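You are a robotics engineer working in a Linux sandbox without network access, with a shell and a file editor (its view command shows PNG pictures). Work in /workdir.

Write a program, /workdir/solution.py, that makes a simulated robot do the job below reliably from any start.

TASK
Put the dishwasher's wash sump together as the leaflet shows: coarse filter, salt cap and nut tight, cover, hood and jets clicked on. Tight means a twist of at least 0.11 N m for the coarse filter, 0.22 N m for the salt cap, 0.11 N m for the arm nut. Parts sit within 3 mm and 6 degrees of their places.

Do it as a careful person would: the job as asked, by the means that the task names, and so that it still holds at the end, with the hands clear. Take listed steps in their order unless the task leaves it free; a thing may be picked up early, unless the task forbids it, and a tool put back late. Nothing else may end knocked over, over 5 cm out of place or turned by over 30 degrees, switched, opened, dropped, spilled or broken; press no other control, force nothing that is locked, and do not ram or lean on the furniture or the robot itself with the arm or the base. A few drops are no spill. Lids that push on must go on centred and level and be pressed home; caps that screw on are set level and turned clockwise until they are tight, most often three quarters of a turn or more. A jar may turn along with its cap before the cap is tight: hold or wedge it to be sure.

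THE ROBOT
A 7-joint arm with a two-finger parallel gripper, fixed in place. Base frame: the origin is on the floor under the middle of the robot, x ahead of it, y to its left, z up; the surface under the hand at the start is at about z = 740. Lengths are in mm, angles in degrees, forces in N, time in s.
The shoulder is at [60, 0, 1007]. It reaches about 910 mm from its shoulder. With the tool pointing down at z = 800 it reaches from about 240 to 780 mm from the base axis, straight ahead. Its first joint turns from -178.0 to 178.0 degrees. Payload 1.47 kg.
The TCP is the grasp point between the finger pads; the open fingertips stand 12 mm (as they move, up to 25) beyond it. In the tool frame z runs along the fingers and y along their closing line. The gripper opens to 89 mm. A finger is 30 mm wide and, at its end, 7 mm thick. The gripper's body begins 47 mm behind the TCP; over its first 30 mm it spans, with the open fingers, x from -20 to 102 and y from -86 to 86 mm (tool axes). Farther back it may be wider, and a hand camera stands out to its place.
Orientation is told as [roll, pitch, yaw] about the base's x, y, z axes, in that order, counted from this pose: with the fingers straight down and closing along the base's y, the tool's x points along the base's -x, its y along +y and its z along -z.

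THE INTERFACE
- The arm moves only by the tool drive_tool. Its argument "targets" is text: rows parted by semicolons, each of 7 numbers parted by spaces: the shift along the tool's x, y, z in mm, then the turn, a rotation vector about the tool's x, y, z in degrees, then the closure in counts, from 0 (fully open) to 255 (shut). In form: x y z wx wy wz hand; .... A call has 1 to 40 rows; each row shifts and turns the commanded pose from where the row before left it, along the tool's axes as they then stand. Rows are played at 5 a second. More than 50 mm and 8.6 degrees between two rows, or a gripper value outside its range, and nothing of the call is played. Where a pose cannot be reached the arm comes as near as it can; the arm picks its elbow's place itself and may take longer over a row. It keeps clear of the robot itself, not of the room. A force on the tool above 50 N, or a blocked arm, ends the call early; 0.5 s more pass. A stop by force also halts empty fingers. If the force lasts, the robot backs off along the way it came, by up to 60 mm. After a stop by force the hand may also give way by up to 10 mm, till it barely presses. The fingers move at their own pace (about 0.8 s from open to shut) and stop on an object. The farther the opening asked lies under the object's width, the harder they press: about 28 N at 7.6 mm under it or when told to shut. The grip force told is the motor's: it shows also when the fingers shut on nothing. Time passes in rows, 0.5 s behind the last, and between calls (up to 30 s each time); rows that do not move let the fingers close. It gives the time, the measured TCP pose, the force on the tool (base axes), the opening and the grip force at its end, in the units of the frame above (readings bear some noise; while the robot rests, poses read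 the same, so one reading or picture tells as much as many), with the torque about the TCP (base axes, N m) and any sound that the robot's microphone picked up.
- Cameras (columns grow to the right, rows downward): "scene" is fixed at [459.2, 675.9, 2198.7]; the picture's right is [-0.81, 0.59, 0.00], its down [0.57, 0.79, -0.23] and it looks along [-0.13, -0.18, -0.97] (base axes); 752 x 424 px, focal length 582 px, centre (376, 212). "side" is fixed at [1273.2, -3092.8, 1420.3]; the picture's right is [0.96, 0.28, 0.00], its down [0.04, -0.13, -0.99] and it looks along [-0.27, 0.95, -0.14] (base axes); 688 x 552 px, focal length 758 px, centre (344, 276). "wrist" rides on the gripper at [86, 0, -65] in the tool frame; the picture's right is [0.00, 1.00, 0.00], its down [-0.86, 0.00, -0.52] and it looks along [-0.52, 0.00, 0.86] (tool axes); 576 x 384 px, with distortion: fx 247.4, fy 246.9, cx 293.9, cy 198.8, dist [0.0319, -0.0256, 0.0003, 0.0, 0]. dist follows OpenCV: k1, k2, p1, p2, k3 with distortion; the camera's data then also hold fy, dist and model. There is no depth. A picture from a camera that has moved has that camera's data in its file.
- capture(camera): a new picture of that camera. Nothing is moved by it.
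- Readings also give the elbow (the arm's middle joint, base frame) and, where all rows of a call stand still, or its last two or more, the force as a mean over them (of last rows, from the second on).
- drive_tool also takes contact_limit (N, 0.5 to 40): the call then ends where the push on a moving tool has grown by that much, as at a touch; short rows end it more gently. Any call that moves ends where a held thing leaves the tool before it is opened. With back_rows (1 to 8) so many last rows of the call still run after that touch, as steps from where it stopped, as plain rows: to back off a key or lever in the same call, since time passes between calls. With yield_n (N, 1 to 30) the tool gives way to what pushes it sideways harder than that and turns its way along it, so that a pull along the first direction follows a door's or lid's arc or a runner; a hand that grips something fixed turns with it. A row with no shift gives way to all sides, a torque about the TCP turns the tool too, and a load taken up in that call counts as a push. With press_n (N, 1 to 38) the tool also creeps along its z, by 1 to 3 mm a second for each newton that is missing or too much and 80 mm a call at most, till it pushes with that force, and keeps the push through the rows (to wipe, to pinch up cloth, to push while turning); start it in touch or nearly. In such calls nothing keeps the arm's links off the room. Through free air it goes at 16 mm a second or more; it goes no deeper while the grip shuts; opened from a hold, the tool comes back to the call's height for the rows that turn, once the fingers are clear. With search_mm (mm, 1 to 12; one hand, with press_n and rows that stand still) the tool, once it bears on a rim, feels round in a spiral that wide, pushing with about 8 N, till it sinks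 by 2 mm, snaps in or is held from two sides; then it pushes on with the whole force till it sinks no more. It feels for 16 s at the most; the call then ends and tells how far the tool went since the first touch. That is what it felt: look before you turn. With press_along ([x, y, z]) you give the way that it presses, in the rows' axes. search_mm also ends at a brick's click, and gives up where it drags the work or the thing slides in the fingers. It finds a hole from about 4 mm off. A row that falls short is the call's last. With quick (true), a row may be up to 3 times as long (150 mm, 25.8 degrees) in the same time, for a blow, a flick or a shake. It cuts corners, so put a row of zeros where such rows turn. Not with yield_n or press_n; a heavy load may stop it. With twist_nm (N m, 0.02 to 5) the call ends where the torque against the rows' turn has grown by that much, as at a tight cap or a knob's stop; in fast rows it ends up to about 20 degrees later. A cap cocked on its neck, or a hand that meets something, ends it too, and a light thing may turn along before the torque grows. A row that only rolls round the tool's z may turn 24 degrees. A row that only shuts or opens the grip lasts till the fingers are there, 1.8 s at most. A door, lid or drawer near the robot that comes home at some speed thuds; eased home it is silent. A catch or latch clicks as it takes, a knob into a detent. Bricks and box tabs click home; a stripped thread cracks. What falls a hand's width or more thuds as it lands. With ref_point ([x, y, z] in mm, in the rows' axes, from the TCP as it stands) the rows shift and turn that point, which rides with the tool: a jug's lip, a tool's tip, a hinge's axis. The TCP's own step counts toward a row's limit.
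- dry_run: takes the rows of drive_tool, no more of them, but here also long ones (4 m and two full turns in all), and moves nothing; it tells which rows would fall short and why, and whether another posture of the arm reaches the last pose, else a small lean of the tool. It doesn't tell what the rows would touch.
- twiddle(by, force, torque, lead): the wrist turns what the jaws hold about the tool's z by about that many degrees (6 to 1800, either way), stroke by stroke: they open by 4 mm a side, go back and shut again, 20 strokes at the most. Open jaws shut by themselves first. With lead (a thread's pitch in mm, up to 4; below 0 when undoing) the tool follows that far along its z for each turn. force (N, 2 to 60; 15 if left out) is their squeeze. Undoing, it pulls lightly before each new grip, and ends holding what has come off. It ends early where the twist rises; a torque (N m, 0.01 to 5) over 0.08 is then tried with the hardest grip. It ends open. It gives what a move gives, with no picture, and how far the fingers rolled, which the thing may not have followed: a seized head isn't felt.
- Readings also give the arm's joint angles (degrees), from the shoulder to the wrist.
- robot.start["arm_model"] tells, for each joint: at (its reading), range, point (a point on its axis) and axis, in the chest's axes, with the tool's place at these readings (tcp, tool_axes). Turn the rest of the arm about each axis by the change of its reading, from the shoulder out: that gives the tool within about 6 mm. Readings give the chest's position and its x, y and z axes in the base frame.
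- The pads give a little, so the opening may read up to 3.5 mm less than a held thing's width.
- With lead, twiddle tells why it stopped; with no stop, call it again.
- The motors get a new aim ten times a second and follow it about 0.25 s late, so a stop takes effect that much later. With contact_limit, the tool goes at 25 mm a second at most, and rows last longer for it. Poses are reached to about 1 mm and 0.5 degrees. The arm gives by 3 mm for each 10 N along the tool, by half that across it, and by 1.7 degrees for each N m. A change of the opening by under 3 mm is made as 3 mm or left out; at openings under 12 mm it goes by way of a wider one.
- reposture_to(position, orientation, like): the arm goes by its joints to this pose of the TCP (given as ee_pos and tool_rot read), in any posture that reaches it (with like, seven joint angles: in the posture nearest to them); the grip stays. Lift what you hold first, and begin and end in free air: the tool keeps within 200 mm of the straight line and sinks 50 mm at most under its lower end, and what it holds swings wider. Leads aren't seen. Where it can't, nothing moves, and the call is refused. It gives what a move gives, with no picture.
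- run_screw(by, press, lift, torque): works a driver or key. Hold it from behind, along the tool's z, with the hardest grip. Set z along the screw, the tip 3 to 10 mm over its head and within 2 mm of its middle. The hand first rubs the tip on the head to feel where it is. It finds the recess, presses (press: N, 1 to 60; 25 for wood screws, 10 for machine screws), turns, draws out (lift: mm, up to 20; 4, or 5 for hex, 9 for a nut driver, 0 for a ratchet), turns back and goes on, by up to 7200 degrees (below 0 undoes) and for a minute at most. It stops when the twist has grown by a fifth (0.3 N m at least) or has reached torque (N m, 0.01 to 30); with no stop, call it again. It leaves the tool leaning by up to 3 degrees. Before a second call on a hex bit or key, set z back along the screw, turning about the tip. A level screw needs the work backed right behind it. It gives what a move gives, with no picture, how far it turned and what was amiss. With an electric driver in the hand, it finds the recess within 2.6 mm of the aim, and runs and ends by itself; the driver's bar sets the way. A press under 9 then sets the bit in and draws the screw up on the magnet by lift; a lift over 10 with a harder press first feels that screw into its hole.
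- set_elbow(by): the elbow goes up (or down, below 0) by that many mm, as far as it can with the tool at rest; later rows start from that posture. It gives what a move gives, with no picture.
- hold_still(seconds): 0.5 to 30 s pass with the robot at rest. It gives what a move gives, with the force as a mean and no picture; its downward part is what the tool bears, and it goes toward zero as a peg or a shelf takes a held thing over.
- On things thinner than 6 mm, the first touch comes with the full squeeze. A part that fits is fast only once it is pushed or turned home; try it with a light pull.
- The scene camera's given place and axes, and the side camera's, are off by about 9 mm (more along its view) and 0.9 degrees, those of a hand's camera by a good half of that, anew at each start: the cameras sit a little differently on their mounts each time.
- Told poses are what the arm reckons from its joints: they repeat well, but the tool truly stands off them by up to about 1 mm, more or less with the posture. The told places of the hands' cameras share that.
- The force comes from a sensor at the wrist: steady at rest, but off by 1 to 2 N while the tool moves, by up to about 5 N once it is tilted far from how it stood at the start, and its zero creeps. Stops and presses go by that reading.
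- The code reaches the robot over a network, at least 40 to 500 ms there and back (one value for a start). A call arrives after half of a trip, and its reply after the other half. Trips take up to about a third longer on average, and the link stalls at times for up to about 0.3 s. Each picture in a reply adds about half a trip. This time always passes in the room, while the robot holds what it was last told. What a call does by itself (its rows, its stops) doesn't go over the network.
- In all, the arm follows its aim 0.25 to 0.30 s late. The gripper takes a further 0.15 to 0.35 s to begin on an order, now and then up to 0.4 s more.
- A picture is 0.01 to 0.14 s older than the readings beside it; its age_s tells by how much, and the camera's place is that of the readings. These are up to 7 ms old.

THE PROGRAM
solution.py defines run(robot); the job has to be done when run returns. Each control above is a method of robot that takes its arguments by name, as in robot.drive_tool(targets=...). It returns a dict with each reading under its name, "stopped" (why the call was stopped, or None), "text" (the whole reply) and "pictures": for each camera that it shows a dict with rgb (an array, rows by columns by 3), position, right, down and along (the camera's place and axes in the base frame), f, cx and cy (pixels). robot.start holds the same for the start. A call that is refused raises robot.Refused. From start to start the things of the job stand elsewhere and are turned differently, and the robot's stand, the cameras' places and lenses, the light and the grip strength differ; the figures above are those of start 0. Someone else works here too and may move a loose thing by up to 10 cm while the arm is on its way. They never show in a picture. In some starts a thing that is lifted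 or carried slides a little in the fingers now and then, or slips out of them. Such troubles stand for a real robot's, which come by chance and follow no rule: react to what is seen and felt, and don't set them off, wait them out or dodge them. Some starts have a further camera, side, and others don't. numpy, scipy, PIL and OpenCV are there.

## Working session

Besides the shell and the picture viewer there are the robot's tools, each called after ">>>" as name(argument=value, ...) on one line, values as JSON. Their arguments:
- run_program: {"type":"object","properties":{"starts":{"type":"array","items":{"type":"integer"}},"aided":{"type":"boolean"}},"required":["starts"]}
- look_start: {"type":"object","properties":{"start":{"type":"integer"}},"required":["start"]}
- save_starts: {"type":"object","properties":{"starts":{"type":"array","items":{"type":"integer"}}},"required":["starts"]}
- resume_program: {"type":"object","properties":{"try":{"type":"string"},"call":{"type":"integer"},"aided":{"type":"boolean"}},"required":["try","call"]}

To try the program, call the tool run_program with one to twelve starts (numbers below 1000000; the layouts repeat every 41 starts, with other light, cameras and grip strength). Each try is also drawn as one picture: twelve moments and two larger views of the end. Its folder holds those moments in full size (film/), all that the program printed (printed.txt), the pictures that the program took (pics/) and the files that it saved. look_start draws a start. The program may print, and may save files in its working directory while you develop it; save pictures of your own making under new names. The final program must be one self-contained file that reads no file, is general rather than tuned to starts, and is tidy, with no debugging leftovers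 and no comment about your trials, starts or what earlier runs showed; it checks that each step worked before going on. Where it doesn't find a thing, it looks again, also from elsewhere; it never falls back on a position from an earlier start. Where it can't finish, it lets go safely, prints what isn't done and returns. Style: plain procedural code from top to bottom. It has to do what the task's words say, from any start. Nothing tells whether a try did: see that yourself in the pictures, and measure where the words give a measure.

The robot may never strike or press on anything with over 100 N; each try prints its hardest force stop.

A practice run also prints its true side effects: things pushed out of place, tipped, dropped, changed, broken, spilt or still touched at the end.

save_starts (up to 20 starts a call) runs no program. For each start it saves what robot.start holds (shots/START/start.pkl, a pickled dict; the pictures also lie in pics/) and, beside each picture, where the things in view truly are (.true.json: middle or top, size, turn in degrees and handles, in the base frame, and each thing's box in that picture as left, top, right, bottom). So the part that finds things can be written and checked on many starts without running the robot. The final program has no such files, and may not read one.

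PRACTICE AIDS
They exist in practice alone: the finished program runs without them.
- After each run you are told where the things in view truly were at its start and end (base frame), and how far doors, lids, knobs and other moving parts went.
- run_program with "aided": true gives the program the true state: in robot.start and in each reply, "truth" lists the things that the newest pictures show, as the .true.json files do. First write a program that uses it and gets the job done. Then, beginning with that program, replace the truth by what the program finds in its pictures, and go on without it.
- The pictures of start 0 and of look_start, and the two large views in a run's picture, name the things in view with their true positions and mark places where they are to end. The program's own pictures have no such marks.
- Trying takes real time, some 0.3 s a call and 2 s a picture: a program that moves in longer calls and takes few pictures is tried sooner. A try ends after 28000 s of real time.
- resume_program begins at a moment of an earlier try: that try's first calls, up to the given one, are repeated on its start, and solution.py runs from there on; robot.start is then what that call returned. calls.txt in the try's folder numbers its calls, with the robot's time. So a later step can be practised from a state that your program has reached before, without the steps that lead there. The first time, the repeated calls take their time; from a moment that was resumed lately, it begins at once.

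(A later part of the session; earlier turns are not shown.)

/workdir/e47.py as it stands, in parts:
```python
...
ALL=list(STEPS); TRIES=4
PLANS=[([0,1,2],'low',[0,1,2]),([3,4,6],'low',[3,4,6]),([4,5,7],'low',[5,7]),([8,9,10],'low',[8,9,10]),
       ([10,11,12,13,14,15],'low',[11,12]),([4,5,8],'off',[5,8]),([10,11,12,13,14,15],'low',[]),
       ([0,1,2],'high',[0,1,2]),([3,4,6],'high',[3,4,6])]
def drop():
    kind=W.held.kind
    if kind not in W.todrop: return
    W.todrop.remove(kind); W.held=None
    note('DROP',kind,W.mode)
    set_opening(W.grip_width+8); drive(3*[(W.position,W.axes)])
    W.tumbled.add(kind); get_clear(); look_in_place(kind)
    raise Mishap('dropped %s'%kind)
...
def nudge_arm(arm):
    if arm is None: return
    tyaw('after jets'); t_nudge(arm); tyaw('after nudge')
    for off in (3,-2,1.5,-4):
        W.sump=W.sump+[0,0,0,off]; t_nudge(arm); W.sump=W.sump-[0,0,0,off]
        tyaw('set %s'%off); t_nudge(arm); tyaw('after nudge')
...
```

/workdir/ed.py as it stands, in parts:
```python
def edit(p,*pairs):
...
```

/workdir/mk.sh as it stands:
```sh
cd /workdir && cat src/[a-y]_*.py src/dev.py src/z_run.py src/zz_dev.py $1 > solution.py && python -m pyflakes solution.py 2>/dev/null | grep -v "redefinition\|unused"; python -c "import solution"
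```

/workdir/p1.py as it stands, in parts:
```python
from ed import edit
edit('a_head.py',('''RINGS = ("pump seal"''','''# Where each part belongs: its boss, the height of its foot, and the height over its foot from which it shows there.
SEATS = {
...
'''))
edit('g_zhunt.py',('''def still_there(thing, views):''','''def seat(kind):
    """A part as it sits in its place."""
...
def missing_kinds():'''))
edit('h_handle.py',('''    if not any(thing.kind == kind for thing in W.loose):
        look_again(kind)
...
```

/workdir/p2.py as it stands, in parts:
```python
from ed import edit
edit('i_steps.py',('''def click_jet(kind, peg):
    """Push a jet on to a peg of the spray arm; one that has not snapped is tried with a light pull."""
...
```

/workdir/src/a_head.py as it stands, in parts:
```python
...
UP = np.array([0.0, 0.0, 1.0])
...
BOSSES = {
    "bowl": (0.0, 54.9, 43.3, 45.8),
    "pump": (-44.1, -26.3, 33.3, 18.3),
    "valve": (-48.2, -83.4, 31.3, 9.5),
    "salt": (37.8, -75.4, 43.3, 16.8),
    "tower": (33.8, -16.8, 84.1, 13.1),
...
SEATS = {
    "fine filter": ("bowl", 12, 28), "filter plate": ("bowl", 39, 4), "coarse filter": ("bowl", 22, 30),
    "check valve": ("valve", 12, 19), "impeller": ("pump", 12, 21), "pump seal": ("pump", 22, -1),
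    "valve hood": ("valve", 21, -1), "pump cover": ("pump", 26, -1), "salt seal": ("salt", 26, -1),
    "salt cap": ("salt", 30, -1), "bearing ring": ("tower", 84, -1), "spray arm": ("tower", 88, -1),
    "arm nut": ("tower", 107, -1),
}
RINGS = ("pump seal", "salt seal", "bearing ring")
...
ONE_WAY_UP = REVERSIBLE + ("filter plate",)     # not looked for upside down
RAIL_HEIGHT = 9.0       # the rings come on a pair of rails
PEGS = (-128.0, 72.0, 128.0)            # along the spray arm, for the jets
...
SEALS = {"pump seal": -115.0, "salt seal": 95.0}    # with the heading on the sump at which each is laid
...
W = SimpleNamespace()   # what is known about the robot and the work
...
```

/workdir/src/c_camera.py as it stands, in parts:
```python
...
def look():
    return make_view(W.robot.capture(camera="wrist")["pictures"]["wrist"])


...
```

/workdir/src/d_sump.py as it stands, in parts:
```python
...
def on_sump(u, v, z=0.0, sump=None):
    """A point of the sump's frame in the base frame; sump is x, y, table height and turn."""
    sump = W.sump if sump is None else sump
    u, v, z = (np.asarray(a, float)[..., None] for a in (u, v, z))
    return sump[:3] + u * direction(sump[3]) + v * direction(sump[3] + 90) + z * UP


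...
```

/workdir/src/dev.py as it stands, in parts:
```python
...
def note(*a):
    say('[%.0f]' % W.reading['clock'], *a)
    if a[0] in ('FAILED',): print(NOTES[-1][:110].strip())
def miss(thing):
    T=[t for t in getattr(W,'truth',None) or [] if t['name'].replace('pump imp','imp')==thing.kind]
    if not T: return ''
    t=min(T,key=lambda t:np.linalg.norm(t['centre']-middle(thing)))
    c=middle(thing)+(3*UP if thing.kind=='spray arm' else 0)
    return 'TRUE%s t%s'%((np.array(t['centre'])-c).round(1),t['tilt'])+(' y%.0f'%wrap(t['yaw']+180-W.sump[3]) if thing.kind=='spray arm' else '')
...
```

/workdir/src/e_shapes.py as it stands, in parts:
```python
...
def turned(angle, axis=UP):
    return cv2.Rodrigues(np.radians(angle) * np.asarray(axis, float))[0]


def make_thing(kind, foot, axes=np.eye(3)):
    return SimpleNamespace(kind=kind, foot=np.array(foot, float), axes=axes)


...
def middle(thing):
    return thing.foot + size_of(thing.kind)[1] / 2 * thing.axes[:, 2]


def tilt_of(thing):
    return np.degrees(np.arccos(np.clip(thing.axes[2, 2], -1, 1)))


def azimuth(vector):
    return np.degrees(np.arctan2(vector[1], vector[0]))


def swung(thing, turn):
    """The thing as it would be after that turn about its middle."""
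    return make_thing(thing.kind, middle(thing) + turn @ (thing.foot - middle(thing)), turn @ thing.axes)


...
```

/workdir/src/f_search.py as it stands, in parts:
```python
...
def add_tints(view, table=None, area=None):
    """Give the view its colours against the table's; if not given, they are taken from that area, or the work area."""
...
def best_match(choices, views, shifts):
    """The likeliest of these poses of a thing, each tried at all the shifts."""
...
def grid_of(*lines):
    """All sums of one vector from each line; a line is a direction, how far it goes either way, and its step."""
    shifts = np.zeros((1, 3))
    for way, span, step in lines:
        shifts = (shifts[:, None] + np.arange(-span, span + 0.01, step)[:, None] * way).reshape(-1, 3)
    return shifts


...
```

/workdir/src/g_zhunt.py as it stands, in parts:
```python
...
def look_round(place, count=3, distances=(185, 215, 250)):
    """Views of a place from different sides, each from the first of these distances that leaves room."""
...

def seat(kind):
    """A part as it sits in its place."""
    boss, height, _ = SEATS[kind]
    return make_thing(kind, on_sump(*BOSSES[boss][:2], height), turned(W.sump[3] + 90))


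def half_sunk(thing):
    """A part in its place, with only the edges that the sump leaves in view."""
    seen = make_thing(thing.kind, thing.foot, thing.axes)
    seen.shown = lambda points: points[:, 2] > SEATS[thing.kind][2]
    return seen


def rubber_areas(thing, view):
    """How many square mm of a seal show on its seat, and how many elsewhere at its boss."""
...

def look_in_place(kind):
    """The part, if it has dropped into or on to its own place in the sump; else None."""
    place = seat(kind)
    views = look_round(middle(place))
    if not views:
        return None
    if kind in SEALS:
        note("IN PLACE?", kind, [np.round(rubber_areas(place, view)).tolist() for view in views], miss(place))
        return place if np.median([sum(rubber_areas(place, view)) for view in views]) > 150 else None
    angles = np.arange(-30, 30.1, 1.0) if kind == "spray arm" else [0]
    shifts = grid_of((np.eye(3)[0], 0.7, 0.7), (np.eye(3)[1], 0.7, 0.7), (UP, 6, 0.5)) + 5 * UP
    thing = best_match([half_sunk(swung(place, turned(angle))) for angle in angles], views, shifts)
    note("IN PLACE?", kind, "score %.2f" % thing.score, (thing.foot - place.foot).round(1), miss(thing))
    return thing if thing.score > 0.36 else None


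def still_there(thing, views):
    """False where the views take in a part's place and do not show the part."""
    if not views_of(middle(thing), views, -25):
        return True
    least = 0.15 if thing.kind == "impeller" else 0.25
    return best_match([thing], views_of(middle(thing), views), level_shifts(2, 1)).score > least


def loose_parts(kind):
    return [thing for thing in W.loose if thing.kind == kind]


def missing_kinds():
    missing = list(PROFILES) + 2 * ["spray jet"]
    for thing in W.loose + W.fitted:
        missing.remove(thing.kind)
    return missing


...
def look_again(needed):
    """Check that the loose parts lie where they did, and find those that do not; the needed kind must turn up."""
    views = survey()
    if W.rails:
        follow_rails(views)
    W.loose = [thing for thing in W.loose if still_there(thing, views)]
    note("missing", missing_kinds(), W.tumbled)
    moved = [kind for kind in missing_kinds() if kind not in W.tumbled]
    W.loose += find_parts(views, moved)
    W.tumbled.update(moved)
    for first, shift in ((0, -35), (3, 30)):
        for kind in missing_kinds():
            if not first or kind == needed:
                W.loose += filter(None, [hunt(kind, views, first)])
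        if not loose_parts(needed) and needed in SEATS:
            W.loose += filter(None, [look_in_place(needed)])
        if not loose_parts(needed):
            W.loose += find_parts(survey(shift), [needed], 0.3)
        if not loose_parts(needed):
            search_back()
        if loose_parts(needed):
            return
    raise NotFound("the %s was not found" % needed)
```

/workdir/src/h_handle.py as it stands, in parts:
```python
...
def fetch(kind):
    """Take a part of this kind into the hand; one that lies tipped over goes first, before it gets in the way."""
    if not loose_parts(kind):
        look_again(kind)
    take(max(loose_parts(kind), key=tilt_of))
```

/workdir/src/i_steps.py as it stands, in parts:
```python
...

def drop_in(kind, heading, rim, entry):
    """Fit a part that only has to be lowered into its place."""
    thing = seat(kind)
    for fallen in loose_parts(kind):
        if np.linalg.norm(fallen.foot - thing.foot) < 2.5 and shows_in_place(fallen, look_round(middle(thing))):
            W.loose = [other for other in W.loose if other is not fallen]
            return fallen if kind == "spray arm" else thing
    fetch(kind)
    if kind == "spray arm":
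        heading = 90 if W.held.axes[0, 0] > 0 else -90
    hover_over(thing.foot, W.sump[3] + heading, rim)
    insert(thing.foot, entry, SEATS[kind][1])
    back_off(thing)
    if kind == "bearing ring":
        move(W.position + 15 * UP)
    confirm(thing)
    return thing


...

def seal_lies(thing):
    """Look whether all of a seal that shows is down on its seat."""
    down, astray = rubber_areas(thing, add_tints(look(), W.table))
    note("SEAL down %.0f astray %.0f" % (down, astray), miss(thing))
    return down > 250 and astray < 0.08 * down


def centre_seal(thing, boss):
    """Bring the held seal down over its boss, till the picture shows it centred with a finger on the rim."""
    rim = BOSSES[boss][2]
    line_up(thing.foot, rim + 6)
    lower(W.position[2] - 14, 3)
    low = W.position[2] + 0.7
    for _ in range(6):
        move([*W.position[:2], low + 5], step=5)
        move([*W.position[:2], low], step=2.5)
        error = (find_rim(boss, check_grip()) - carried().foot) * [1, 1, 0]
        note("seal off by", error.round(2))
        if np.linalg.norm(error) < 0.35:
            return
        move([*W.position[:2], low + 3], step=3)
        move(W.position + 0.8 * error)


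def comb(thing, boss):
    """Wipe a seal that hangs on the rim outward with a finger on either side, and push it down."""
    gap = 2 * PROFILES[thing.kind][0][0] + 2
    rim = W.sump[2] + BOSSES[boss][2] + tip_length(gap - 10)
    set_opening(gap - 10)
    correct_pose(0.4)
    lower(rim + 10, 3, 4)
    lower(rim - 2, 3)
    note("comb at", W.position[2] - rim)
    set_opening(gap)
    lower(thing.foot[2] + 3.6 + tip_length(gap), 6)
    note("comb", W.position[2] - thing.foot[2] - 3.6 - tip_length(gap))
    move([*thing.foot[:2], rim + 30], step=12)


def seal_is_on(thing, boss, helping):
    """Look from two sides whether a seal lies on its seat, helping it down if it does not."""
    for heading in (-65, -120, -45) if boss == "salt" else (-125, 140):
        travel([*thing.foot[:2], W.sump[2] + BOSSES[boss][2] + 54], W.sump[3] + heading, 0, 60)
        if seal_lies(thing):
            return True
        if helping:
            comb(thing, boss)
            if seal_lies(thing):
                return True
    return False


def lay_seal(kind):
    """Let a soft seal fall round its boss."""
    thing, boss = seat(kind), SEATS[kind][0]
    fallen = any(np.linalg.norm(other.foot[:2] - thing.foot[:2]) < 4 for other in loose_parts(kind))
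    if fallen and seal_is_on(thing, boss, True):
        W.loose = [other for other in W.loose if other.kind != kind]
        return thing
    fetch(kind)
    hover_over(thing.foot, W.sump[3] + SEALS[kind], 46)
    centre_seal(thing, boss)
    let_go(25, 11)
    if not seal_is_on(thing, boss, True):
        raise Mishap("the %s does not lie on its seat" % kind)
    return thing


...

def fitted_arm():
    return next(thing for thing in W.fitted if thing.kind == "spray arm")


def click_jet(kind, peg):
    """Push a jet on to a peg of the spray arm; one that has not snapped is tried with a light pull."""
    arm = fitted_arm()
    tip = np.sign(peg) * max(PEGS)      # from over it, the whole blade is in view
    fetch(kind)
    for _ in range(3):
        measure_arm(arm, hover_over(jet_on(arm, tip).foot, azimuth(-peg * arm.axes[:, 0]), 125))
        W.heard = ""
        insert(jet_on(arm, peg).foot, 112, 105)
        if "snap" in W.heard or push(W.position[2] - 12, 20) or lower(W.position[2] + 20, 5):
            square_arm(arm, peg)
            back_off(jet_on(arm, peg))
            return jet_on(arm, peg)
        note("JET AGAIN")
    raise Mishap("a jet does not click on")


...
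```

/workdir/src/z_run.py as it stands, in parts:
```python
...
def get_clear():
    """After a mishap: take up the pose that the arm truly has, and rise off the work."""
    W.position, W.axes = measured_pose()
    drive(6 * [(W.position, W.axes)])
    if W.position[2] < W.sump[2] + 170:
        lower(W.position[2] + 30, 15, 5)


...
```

```bash
cd /workdir; grep -n -B8 -A3 "missed the spray" runs/059_start158/notes.txt | cut -c1-170; cat > p3.py <<'E'
from ed import edit
edit('a_head.py',('''    "arm nut": ("tower", 107, -1),
''','''    "arm nut": ("tower", 107, -1), "spray jet": ("tower", 104, -1),
'''),('''RAIL_HEIGHT = 9.0''','''FAINT = ("check valve", "bearing ring", "spray arm")    # their edges show poorly against the sump
RAIL_HEIGHT = 9.0'''))
edit('g_zhunt.py',(('def seat(kind):','def half_sunk'),'''def fitted_arm():
    return next(thing for thing in W.fitted if thing.kind == "spray arm")


def seat(kind):
    """The next part of this kind as it sits in its place."""
    boss, height, _ = SEATS[kind]
    foot = on_sump(*BOSSES[boss][:2], height)
    if kind == "spray jet":
        foot = foot + PEGS[sum(thing.kind == kind for thing in W.fitted)] * fitted_arm().axes[:, 0]
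    return make_thing(kind, foot, turned(W.sump[3] + 90))


'''),
(('def look_in_place(kind):','def still_there'),'''def seal_lies(thing, views):
    """Whether all of a seal that shows is down on its seat."""
    down, astray = np.mean([rubber_areas(thing, view) for view in views], axis=0)
    note("SEAL down %.0f astray %.0f" % (down, astray), miss(thing))
    return down > 250 and astray < 0.08 * down


def look_in_place(kind):
    """The part, if it has dropped into or on to its own place in the sump; else None."""
    place = seat(kind)
    views = look_round(middle(place))
    if kind in SEALS or not views:
        return place if views and seal_lies(place, views) else None
    angles = np.arange(-30, 30.1, 1.0) if kind == "spray arm" else [0]
    play = 7 if kind == "spray jet" else 0.7
    shifts = grid_of((np.eye(3)[0], play, 0.7), (np.eye(3)[1], play, 0.7), (UP, 6, 0.5)) + 5 * UP
    thing = best_match([half_sunk(swung(place, turned(angle))) for angle in angles], views, shifts)
    note("IN PLACE?", kind, "score %.2f" % thing.score, (thing.foot - place.foot).round(1), miss(thing))
    return thing if thing.score > (0.2 if kind in FAINT else 0.4) else None


'''),
('''        if not loose_parts(needed) and needed in SEATS:
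            W.loose += filter(None, [look_in_place(needed)])
''',''),
('''    W.tumbled.update(moved)
''','''    W.tumbled.update(moved)
    if needed in missing_kinds():
        W.loose += filter(None, [look_in_place(needed)])
'''))
edit('h_handle.py',('''    """Take a part of this kind into the hand; one that lies tipped over goes first, before it gets in the way."""''',
'''    """Take a part of this kind into the hand; one that lies on the work or tipped over goes first."""'''),
('key=tilt_of))','key=lambda thing: tilt_of(thing) + 2 * thing.foot[2]))'))
edit('i_steps.py',(('    for fallen in loose_parts(kind):','    fetch(kind)\n    if kind == "spray arm"'),'''    for fallen in loose_parts(kind):
        if np.linalg.norm(fallen.foot - thing.foot) < 2.5 and tilt_of(fallen) < 2:
            W.loose = [other for other in W.loose if other is not fallen]
            return make_thing(kind, thing.foot, turned(azimuth(fallen.axes[:, 0])))
'''),
(('def seal_lies(thing):','def centre_seal'),''),
('seal_lies(thing):','seal_lies(thing, [add_tints(look(), W.table)]):'),
(('def fitted_arm():','def click_jet'),''),
('def seal_is_on(thing, boss, helping):','def seal_is_on(thing, boss):'),
('''        if helping:
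            comb(thing, boss)
            if seal_lies(thing, [add_tints(look(), W.table)]):
                return True
''','''        comb(thing, boss)
        if seal_lies(thing, [add_tints(look(), W.table)]):
            return True
'''),('seal_is_on(thing, boss, True)','seal_is_on(thing, boss)'))
s=open('e47.py').read()
a=s.index('PLANS='); b=s.index('def drop')
s=s[:a]+'''PLANS=[([0,1,2],'low',[0,1,2]),([3,4,6],'low',[3,4,6]),([4,5,7],'low',[5,7]),([8,9,10],'low',[8,9,10]),
       ([10,11,13,14],'low',[11,13]),([3,4,6],'low',[3,4,6]),([10,11,13,14],'high',[10,11,13]),
       ([0,1,2],'high',[1,2]),([3,4,6],'high',[4,6])]
'''+s[b:]
s=s.replace("get_clear(); look_in_place(kind)","pass").replace("    if arm is None: return\n","    return\n")
open('e47.py','w').write(s)
E
python p3.py; rm -f cache/claim*; sh mk.sh e47.py; sed -n '/^def seal_is_on/,/^def nozzles/p' src/i_steps.py
```

```text
15-[194] SITS bearing ring score 0.37 against 0.30 TRUE[ 0.2 -1.6  0.2] t0
16-[194] DONE bearing ring TRUE[ 0.2 -1.6  0.2] t0
17-[194] EMPTY spray arm
18-[207] IN PLACE? spray arm score 0.06 [-0.7  0.   0. ] TRUE[-131.1 -132.6  -88. ] t0 y82
19-[207] pick spray arm [-152.  -16.    0.] tilt 0 heading 81 lean 0 cost 0 width 43
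20-[211] sight spray arm 0.34 TRUE[ 17.9 -22.2  -0. ] t0 y81
21-[218] down at 0.0 [ 0.  -0.2 -0.1]
22-[220] width 36.0
23:[221] LOST the fingers missed the spray arm
24-[252] rails [  21.8 -255.2    0. ] 0.2 0.58
25-[252] missing ['spray arm'] set()
26-[252] pick spray arm [-155.  -64.    0.] tilt 0 heading 81 lean 0 cost 1 width 43
def seal_is_on(thing, boss):
    """Look from two sides whether a seal lies on its seat, helping it down if it does not."""
    for heading in (-65, -120, -45) if boss == "salt" else (-125, 140):
        travel([*thing.foot[:2], W.sump[2] + BOSSES[boss][2] + 54], W.sump[3] + heading, 0, 60)
        if seal_lies(thing, [add_tints(look(), W.table)]):
            return True
        comb(thing, boss)
        if seal_lies(thing, [add_tints(look(), W.table)]):
            return True
    return False


def lay_seal(kind):
    """Let a soft seal fall round its boss."""
    thing, boss = seat(kind), SEATS[kind][0]
    fallen = any(np.linalg.norm(other.foot[:2] - thing.foot[:2]) < 4 for other in loose_parts(kind))
    if fallen and seal_is_on(thing, boss):
        W.loose = [other for other in W.loose if other.kind != kind]
        return thing
    fetch(kind)
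    hover_over(thing.foot, W.sump[3] + SEALS[kind], 46)
    centre_seal(thing, boss)
    let_go(25, 11)
    if not seal_is_on(thing, boss):
        raise Mishap("the %s does not lie on its seat" % kind)
    return thing


def nozzles_shown(arm, view):
```

>>> run_program(starts=[141,142,143,144,145,146,147,149,154], aided=true)

```text
start 141: the program ran to its end; ended at 860 s after 481 calls; force stops 0; side effects: none; picture: runs/060_start141/film.png
truly, at the start (base frame, mm): fine filter middle [313.0, 675.0, 763.0], turned -7.0 degrees; filter plate middle [248.0, 526.0, 749.0], turned 143.0 degrees; pump impeller middle [235.0, 703.0, 757.0], turned 153.0 degrees; pump seal middle [674.0, 327.0, 751.0], turned -45.0 degrees; check valve middle [686.0, 232.0, 756.0], turned 50.0 degrees; salt seal middle [614.0, 267.0, 751.0], turned -45.0 degrees; bearing ring middle [561.0, 214.0, 751.0], turned -45.0 degrees; spray arm middle [313.0, 311.0, 752.0], turned -43.0 degrees; coarse filter middle [394.0, 618.0, 764.0], turned -174.0 degrees; pump cover middle [161.0, 602.0, 753.0], turned -131.0 degrees; valve hood middle [526.0, 268.0, 754.0], turned 90.0 degrees; salt cap middle [471.0, 541.0, 750.0], turned 128.0 degrees; arm nut middle [598.0, 146.0, 749.0], turned 24.0 degrees; spray jet middle [537.0, 489.0, 748.0], turned 119.0 degrees; spray jet middle [519.0, 167.0, 748.0], turned 68.0 degrees; spray jet middle [368.0, 352.0, 748.0], turned -26.0 degrees
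truly, at the end (base frame, mm): fine filter middle [313.0, 675.0, 763.0], turned -7.0 degrees; filter plate middle [248.0, 526.0, 749.0], turned 143.0 degrees; pump impeller middle [235.0, 703.0, 757.0], turned 153.0 degrees; pump seal middle [674.0, 327.0, 751.0], turned -45.0 degrees; check valve middle [686.0, 232.0, 756.0], turned 50.0 degrees; salt seal middle [614.0, 267.0, 751.0], turned -45.0 degrees; spray arm middle [455.0, 446.0, 840.0], turned -47.0 degrees; coarse filter middle [394.0, 618.0, 764.0], turned -174.0 degrees; pump cover middle [161.0, 602.0, 753.0], turned -131.0 degrees; valve hood middle [526.0, 268.0, 754.0], turned 90.0 degrees; salt cap middle [471.0, 541.0, 750.0], turned 128.0 degrees; arm nut middle [598.0, 146.0, 749.0], turned 24.0 degrees; spray jet middle [391.0, 257.0, 748.0], turned 110.0 degrees; spray jet middle [454.0, 235.0, 748.0], turned -130.0 degrees; spray jet middle [466.0, 161.0, 748.0], turned 52.0 degrees; ring rest middle [617.0, 271.0, 744.0], turned -45.0 degrees
PLAN 6
Trying again: dropped bearing ring.
Trying again: dropped spray arm.
Trying again: dropped spray jet.
Trying again: a jet does not click on.
Trying again: a jet does not click on.
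Stopped: a jet does not click on. Not fitted: spray jet, spray jet.

start 142: the program ran to its end; ended at 676 s after 332 calls; force stops 0; side effects: none; picture: runs/060_start142/film.png
truly, at the start (base frame, mm): fine filter middle [216.0, 695.0, 763.0], turned -76.0 degrees; filter plate middle [42.0, 517.0, 749.0], turned 179.0 degrees; pump impeller middle [171.0, 774.0, 757.0], turned -161.0 degrees; pump seal middle [553.0, 362.0, 751.0], turned -49.0 degrees; check valve middle [359.0, 269.0, 756.0], turned -12.0 degrees; salt seal middle [489.0, 306.0, 751.0], turned -49.0 degrees; bearing ring middle [433.0, 256.0, 751.0], turned -49.0 degrees; spray arm middle [182.0, 331.0, 752.0], turned -45.0 degrees; coarse filter middle [130.0, 632.0, 764.0], turned 48.0 degrees; pump cover middle [394.0, 502.0, 753.0], turned 103.0 degrees; valve hood middle [347.0, 190.0, 754.0], turned 128.0 degrees; salt cap middle [395.0, 319.0, 750.0], turned -65.0 degrees; arm nut middle [395.0, 150.0, 749.0], turned 107.0 degrees; spray jet middle [199.0, 248.0, 748.0], turned 128.0 degrees; spray jet middle [378.0, 67.0, 748.0], turned 44.0 degrees; spray jet middle [433.0, 108.0, 748.0], turned -56.0 degrees
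truly, at the end (base frame, mm): fine filter middle [216.0, 695.0, 763.0], turned -76.0 degrees; filter plate middle [42.0, 517.0, 749.0], turned 179.0 degrees; pump impeller middle [171.0, 774.0, 757.0], turned -161.0 degrees; pump seal middle [552.0, 361.0, 751.0], turned -49.0 degrees; check valve middle [359.0, 269.0, 756.0], turned -12.0 degrees; salt seal middle [359.0, 406.0, 768.0], turned -57.0 degrees; bearing ring middle [314.0, 445.0, 826.0], turned -55.0 degrees; spray arm middle [182.0, 331.0, 752.0], turned -45.0 degrees; coarse filter middle [130.0, 632.0, 764.0], turned 48.0 degrees; pump cover middle [394.0, 502.0, 753.0], turned 103.0 degrees; valve hood middle [347.0, 190.0, 754.0], turned 128.0 degrees; salt cap middle [359.0, 407.0, 780.0], turned 179.0 degrees; arm nut middle [395.0, 150.0, 749.0], turned 107.0 degrees; spray jet middle [199.0, 248.0, 748.0], turned 128.0 degrees; spray jet middle [433.0, 108.0, 748.0], turned -56.0 degrees; ring rest middle [492.0, 308.0, 744.0], turned -49.0 degrees
PLAN 3
Trying again: dropped salt seal.
Trying again: dropped salt cap.
The salt cap is tight: 0.34 N m after 733 degrees.
Trying again: dropped bearing ring.
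The sump is put together.

start 143: the program ran to its end; ended at 810 s after 499 calls; force stops 0; side effects: none; picture: runs/060_start143/film.png
truly, at the start (base frame, mm): fine filter middle [562.0, 258.0, 763.0], turned -170.0 degrees; filter plate middle [315.0, 222.0, 749.0], turned -74.0 degrees; pump impeller middle [534.0, 183.0, 757.0], turned 137.0 degrees; pump seal middle [508.0, -329.0, 751.0], turned -98.0 degrees; check valve middle [388.0, -201.0, 756.0], turned -139.0 degrees; salt seal middle [424.0, -316.0, 751.0], turned -98.0 degrees; bearing ring middle [350.0, -306.0, 751.0], turned -98.0 degrees; spray arm middle [292.0, -6.0, 752.0], turned -91.0 degrees; coarse filter middle [541.0, 112.0, 764.0], turned -85.0 degrees; pump cover middle [433.0, 141.0, 753.0], turned -179.0 degrees; valve hood middle [576.0, -74.0, 754.0], turned 175.0 degrees; salt cap middle [475.0, -198.0, 750.0], turned -78.0 degrees; arm nut middle [328.0, -223.0, 749.0], turned -19.0 degrees; spray jet middle [343.0, -156.0, 748.0], turned 97.0 degrees; spray jet middle [346.0, 52.0, 748.0], turned 179.0 degrees; spray jet middle [284.0, -303.0, 748.0], turned 123.0 degrees
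truly, at the end (base frame, mm): fine filter middle [562.0, 258.0, 763.0], turned -170.0 degrees; filter plate middle [315.0, 222.0, 749.0], turned -74.0 degrees; pump impeller middle [534.0, 183.0, 757.0], turned 137.0 degrees; pump seal middle [508.0, -329.0, 751.0], turned -98.0 degrees; check valve middle [388.0, -201.0, 756.0], turned -139.0 degrees; salt seal middle [424.0, -316.0, 751.0], turned -98.0 degrees; spray arm middle [487.0, -56.0, 840.0], turned -94.0 degrees; coarse filter middle [541.0, 112.0, 764.0], turned -85.0 degrees; pump cover middle [433.0, 141.0, 753.0], turned -179.0 degrees; valve hood middle [576.0, -74.0, 754.0], turned 175.0 degrees; salt cap middle [475.0, -198.0, 750.0], turned -78.0 degrees; arm nut middle [328.0, -223.0, 749.0], turned -19.0 degrees; spray jet middle [308.0, -145.0, 748.0], turned 123.0 degrees; spray jet middle [548.0, -249.0, 748.0], turned 108.0 degrees; spray jet middle [593.0, -339.0, 748.0], turned -133.0 degrees; sump leaflet middle [736.0, -79.0, 873.0], turned -97.0 degrees
PLAN 4
Trying again: dropped spray arm.
Trying again: dropped spray jet.
Trying again: a jet does not click on.
Trying again: a jet does not click on.
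Stopped: a jet does not click on. Not fitted: spray jet, spray jet.

start 144: the program ran to its end; ended at 431 s after 221 calls; force stops 0; side effects: none; picture: runs/060_start144/film.png
truly, at the start (base frame, mm): fine filter middle [173.0, 531.0, 763.0], turned 65.0 degrees; filter plate middle [49.0, 484.0, 749.0], turned 92.0 degrees; pump seal middle [579.0, 298.0, 751.0], turned -49.0 degrees; check valve middle [487.0, 32.0, 756.0], turned -28.0 degrees; salt seal middle [515.0, 242.0, 751.0], turned -49.0 degrees; bearing ring middle [458.0, 193.0, 751.0], turned -49.0 degrees; spray arm middle [243.0, 287.0, 752.0], turned -41.0 degrees; coarse filter middle [345.0, 551.0, 764.0], turned 161.0 degrees; pump cover middle [331.0, 743.0, 753.0], turned 14.0 degrees; valve hood middle [486.0, 118.0, 754.0], turned 144.0 degrees; salt cap middle [538.0, 362.0, 750.0], turned -147.0 degrees; arm nut middle [407.0, 95.0, 749.0], turned -79.0 degrees; spray jet middle [347.0, 126.0, 748.0], turned 102.0 degrees; spray jet middle [425.0, 144.0, 748.0], turned -143.0 degrees; spray jet middle [376.0, 154.0, 748.0], turned 43.0 degrees; ring rest middle [519.0, 245.0, 744.0], turned -49.0 degrees
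truly, at the end (base frame, mm): fine filter middle [173.0, 531.0, 763.0], turned 65.0 degrees; filter plate middle [49.0, 484.0, 749.0], turned 92.0 degrees; pump impeller middle [337.0, 313.0, 769.0], turned 76.0 degrees; pump seal middle [579.0, 298.0, 751.0], turned -49.0 degrees; salt seal middle [515.0, 242.0, 751.0], turned -49.0 degrees; bearing ring middle [458.0, 193.0, 751.0], turned -49.0 degrees; spray arm middle [243.0, 287.0, 752.0], turned -41.0 degrees; coarse filter middle [345.0, 551.0, 764.0], turned 161.0 degrees; pump cover middle [331.0, 743.0, 753.0], turned 14.0 degrees; valve hood middle [374.0, 269.0, 775.0], turned -62.0 degrees; salt cap middle [538.0, 362.0, 750.0], turned -147.0 degrees; arm nut middle [407.0, 95.0, 749.0], turned -79.0 degrees; spray jet middle [425.0, 144.0, 748.0], turned -143.0 degrees; spray jet middle [376.0, 154.0, 748.0], turned 43.0 degrees; ring rest middle [519.0, 245.0, 744.0], turned -49.0 degrees; sump leaflet middle [552.0, 568.0, 873.0], turned -46.0 degrees
PLAN 8
Trying again: dropped impeller.
Trying again: dropped valve hood.
The sump is put together.

start 145: the program ran to its end; ended at 478 s after 267 calls; force stops 0; side effects: none; picture: runs/060_start145/film.png
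truly, at the start (base frame, mm): fine filter middle [326.0, 785.0, 763.0], turned 120.0 degrees; filter plate middle [72.0, 553.0, 749.0], turned -38.0 degrees; pump impeller middle [134.0, 666.0, 757.0], turned -37.0 degrees; pump seal middle [568.0, 363.0, 751.0], turned -45.0 degrees; check valve middle [431.0, 336.0, 756.0], turned -128.0 degrees; salt seal middle [508.0, 303.0, 751.0], turned -45.0 degrees; bearing ring middle [455.0, 250.0, 751.0], turned -45.0 degrees; spray arm middle [241.0, 354.0, 752.0], turned -40.0 degrees; coarse filter middle [211.0, 577.0, 764.0], turned 60.0 degrees; pump cover middle [282.0, 646.0, 753.0], turned -93.0 degrees; valve hood middle [591.0, 281.0, 754.0], turned 83.0 degrees; salt cap middle [482.0, 474.0, 750.0], turned 16.0 degrees; arm nut middle [414.0, 151.0, 749.0], turned 129.0 degrees; spray jet middle [403.0, 252.0, 748.0], turned 133.0 degrees; spray jet middle [369.0, 235.0, 748.0], turned 83.0 degrees; spray jet middle [512.0, 213.0, 748.0], turned -30.0 degrees
truly, at the end (base frame, mm): filter plate middle [275.0, 507.0, 788.0], turned 2.0 degrees; pump impeller middle [134.0, 666.0, 757.0], turned -37.0 degrees; pump seal middle [568.0, 363.0, 751.0], turned -45.0 degrees; check valve middle [431.0, 336.0, 756.0], turned -128.0 degrees; salt seal middle [508.0, 303.0, 751.0], turned -45.0 degrees; bearing ring middle [455.0, 250.0, 751.0], turned -45.0 degrees; spray arm middle [241.0, 354.0, 752.0], turned -40.0 degrees; coarse filter middle [275.0, 507.0, 786.0], turned -166.0 degrees; pump cover middle [282.0, 646.0, 753.0], turned -93.0 degrees; valve hood middle [591.0, 281.0, 754.0], turned 83.0 degrees; salt cap middle [482.0, 474.0, 750.0], turned 16.0 degrees; arm nut middle [414.0, 151.0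, 749.0], turned 129.0 degrees; spray jet middle [403.0, 252.0, 748.0], turned 133.0 degrees; spray jet middle [369.0, 235.0, 748.0], turned 83.0 degrees; spray jet middle [512.0, 213.0, 748.0], turned -30.0 degrees; ring rest middle [511.0, 306.0, 744.0], turned -45.0 degrees
PLAN 0
Trying again: dropped fine filter.
Trying again: dropped filter plate.
Trying again: dropped coarse filter.
The coarse filter is tight: 0.19 N m after 353 degrees.
The sump is put together.

start 146: the program ran to its end; ended at 500 s after 281 calls; force stops 0; side effects: none; picture: runs/060_start146/film.png
truly, at the start (base frame, mm): fine filter middle [284.0, 608.0, 763.0], turned 8.0 degrees; filter plate middle [11.0, 495.0, 749.0], turned -158.0 degrees; pump impeller middle [81.0, 622.0, 757.0], turned -101.0 degrees; pump seal middle [531.0, 345.0, 751.0], turned -47.0 degrees; check valve middle [399.0, 530.0, 756.0], turned -1.0 degrees; salt seal middle [469.0, 287.0, 751.0], turned -47.0 degrees; spray arm middle [160.0, 322.0, 752.0], turned -47.0 degrees; coarse filter middle [149.0, 543.0, 764.0], turned -153.0 degrees; pump cover middle [181.0, 706.0, 753.0], turned -107.0 degrees; valve hood middle [418.0, 448.0, 754.0], turned -74.0 degrees; salt cap middle [485.0, 406.0, 750.0], turned -52.0 degrees; spray jet middle [386.0, 165.0, 748.0], turned -69.0 degrees; spray jet middle [370.0, 265.0, 748.0], turned 85.0 degrees; spray jet middle [301.0, 217.0, 748.0], turned 55.0 degrees
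truly, at the end (base frame, mm): fine filter middle [284.0, 608.0, 763.0], turned 8.0 degrees; filter plate middle [11.0, 495.0, 749.0], turned -158.0 degrees; pump impeller middle [266.0, 383.0, 769.0], turned -17.0 degrees; pump seal middle [531.0, 345.0, 751.0], turned -47.0 degrees; salt seal middle [469.0, 287.0, 751.0], turned -47.0 degrees; bearing ring middle [414.0, 235.0, 751.0], turned -47.0 degrees; spray arm middle [160.0, 322.0, 752.0], turned -47.0 degrees; coarse filter middle [149.0, 543.0, 764.0], turned -153.0 degrees; pump cover middle [181.0, 706.0, 753.0], turned -107.0 degrees; valve hood middle [303.0, 340.0, 775.0], turned -27.0 degrees; salt cap middle [485.0, 406.0, 750.0], turned -52.0 degrees; arm nut middle [432.0, 183.0, 749.0], turned 59.0 degrees; spray jet middle [386.0, 165.0, 748.0], turned -69.0 degrees; spray jet middle [370.0, 265.0, 748.0], turned 85.0 degrees; ring rest middle [472.0, 290.0, 744.0], turned -47.0 degrees; sump leaflet middle [464.0, 670.0, 873.0], turned -47.0 degrees
PLAN 5
Trying again: the check valve is not where it was.
Trying again: dropped check valve.
Trying again: dropped impeller.
Trying again: dropped valve hood.
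The sump is put together.

start 147: the program ran to its end; ended at 554 s after 255 calls; force stops 0; side effects: none; picture: runs/060_start147/film.png
truly, at the start (base frame, mm): fine filter middle [564.0, 405.0, 763.0], turned 137.0 degrees; filter plate middle [345.0, 487.0, 749.0], turned -5.0 degrees; pump impeller middle [690.0, 503.0, 757.0], turned 31.0 degrees; pump seal middle [561.0, 6.0, 751.0], turned -105.0 degrees; check valve middle [297.0, 198.0, 756.0], turned 174.0 degrees; salt seal middle [479.0, 28.0, 751.0], turned -105.0 degrees; bearing ring middle [407.0, 48.0, 751.0], turned -105.0 degrees; spray arm middle [345.0, 270.0, 752.0], turned -90.0 degrees; coarse filter middle [570.0, 491.0, 764.0], turned 125.0 degrees; pump cover middle [468.0, 416.0, 753.0], turned -29.0 degrees; valve hood middle [462.0, -88.0, 754.0], turned 24.0 degrees; salt cap middle [630.0, 215.0, 750.0], turned -66.0 degrees; arm nut middle [712.0, -112.0, 749.0], turned 172.0 degrees; spray jet middle [324.0, -66.0, 748.0], turned 87.0 degrees; spray jet middle [629.0, -107.0, 748.0], turned -19.0 degrees; spray jet middle [644.0, 96.0, 748.0], turned 33.0 degrees
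truly, at the end (base frame, mm): fine filter middle [503.0, 265.0, 775.0], turned 64.0 degrees; filter plate middle [503.0, 265.0, 788.0], turned -100.0 degrees; pump impeller middle [690.0, 503.0, 757.0], turned 31.0 degrees; pump seal middle [561.0, 6.0, 751.0], turned -105.0 degrees; check valve middle [297.0, 198.0, 756.0], turned 174.0 degrees; salt seal middle [479.0, 28.0, 751.0], turned -105.0 degrees; spray arm middle [345.0, 270.0, 752.0], turned -90.0 degrees; coarse filter middle [503.0, 264.0, 786.0], turned 175.0 degrees; pump cover middle [468.0, 416.0, 753.0], turned -29.0 degrees; valve hood middle [462.0, -88.0, 754.0], turned 24.0 degrees; salt cap middle [630.0, 215.0, 750.0], turned -66.0 degrees; arm nut middle [712.0, -112.0, 749.0], turned 172.0 degrees; spray jet middle [629.0, -107.0, 748.0], turned -19.0 degrees; spray jet middle [644.0, 96.0, 748.0], turned 33.0 degrees; ring rest middle [484.0, 27.0, 744.0], turned -105.0 degrees; sump leaflet middle [799.0, 214.0, 873.0], turned -89.0 degrees
PLAN 7
Trying again: dropped filter plate.
Trying again: the coarse filter is not where it was.
Trying again: dropped coarse filter.
The coarse filter is tight: 0.20 N m after 351 degrees.
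The sump is put together.

start 149: the program ran to its end; ended at 453 s after 248 calls; force stops 0; side effects: none; picture: runs/060_start149/film.png
truly, at the start (base frame, mm): fine filter middle [324.0, 331.0, 763.0], turned -8.0 degrees; filter plate middle [349.0, 220.0, 749.0], turned -90.0 degrees; pump impeller middle [566.0, 235.0, 757.0], turned 91.0 degrees; pump seal middle [500.0, -284.0, 751.0], turned -95.0 degrees; check valve middle [250.0, -74.0, 756.0], turned -36.0 degrees; salt seal middle [415.0, -276.0, 751.0], turned -95.0 degrees; bearing ring middle [341.0, -269.0, 751.0], turned -95.0 degrees; spray arm middle [303.0, 3.0, 752.0], turned -89.0 degrees; coarse filter middle [564.0, 154.0, 764.0], turned 25.0 degrees; pump cover middle [455.0, 231.0, 753.0], turned 169.0 degrees; valve hood middle [599.0, -221.0, 754.0], turned -30.0 degrees; salt cap middle [578.0, -82.0, 750.0], turned -90.0 degrees; arm nut middle [545.0, -167.0, 749.0], turned -101.0 degrees; spray jet middle [363.0, -211.0, 748.0], turned -99.0 degrees; spray jet middle [457.0, -139.0, 748.0], turned -153.0 degrees; spray jet middle [275.0, -309.0, 748.0], turned 137.0 degrees
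truly, at the end (base frame, mm): fine filter middle [324.0, 331.0, 763.0], turned -8.0 degrees; filter plate middle [349.0, 220.0, 749.0], turned -90.0 degrees; pump seal middle [409.0, -17.0, 764.0], turned -35.0 degrees; check valve middle [250.0, -74.0, 756.0], turned -36.0 degrees; salt seal middle [415.0, -276.0, 751.0], turned -95.0 degrees; bearing ring middle [341.0, -269.0, 751.0], turned -95.0 degrees; spray arm middle [303.0, 3.0, 752.0], turned -89.0 degrees; coarse filter middle [564.0, 154.0, 764.0], turned 25.0 degrees; pump cover middle [409.0, -17.0, 779.0], turned 60.0 degrees; valve hood middle [599.0, -221.0, 754.0], turned -30.0 degrees; salt cap middle [578.0, -82.0, 750.0], turned -90.0 degrees; arm nut middle [545.0, -167.0, 749.0], turned -101.0 degrees; spray jet middle [363.0, -211.0, 748.0], turned -99.0 degrees; spray jet middle [457.0, -139.0, 748.0], turned -153.0 degrees; spray jet middle [275.0, -309.0, 748.0], turned 137.0 degrees; sump leaflet middle [744.0, 42.0, 873.0], turned -85.0 degrees
PLAN 2
Trying again: dropped pump seal.
Trying again: dropped pump cover.
The sump is put together.

start 154: the program ran to its end; ended at 505 s after 268 calls; force stops 0; side effects: none; picture: runs/060_start154/film.png
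truly, at the start (base frame, mm): fine filter middle [107.0, 707.0, 763.0], turned 144.0 degrees; filter plate middle [-21.0, 565.0, 749.0], turned 33.0 degrees; pump impeller middle [152.0, 759.0, 757.0], turned -140.0 degrees; pump seal middle [409.0, 290.0, 751.0], turned -35.0 degrees; check valve middle [371.0, 139.0, 756.0], turned 170.0 degrees; salt seal middle [360.0, 220.0, 751.0], turned -35.0 degrees; bearing ring middle [317.0, 159.0, 751.0], turned -35.0 degrees; spray arm middle [132.0, 377.0, 752.0], turned -45.0 degrees; coarse filter middle [228.0, 643.0, 764.0], turned 136.0 degrees; pump cover middle [99.0, 600.0, 753.0], turned -36.0 degrees; valve hood middle [298.0, 300.0, 754.0], turned 120.0 degrees; salt cap middle [324.0, 542.0, 750.0], turned 131.0 degrees; arm nut middle [391.0, 457.0, 749.0], turned 58.0 degrees; spray jet middle [535.0, 333.0, 748.0], turned 124.0 degrees; spray jet middle [91.0, 351.0, 748.0], turned 36.0 degrees; spray jet middle [141.0, 287.0, 748.0], turned 140.0 degrees
truly, at the end (base frame, mm): fine filter middle [107.0, 707.0, 763.0], turned 144.0 degrees; filter plate middle [-21.0, 565.0, 749.0], turned 33.0 degrees; pump impeller middle [230.0, 419.0, 769.0], turned -87.0 degrees; pump seal middle [409.0, 290.0, 751.0], turned -35.0 degrees; check valve middle [267.0, 376.0, 768.0], turned 48.0 degrees; salt seal middle [360.0, 220.0, 751.0], turned -35.0 degrees; bearing ring middle [317.0, 159.0, 751.0], turned -35.0 degrees; spray arm middle [132.0, 377.0, 752.0], turned -45.0 degrees; coarse filter middle [228.0, 643.0, 764.0], turned 136.0 degrees; pump cover middle [99.0, 600.0, 753.0], turned -36.0 degrees; valve hood middle [268.0, 375.0, 775.0], turned -94.0 degrees; salt cap middle [324.0,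 542.0, 750.0], turned 131.0 degrees; arm nut middle [391.0, 457.0, 749.0], turned 58.0 degrees; spray jet middle [535.0, 333.0, 748.0], turned 124.0 degrees; spray jet middle [91.0, 351.0, 748.0], turned 36.0 degrees; spray jet middle [141.0, 287.0, 748.0], turned 140.0 degrees
PLAN 1
Trying again: dropped check valve.
Trying again: dropped impeller.
Trying again: dropped valve hood.
The sump is put together.
```

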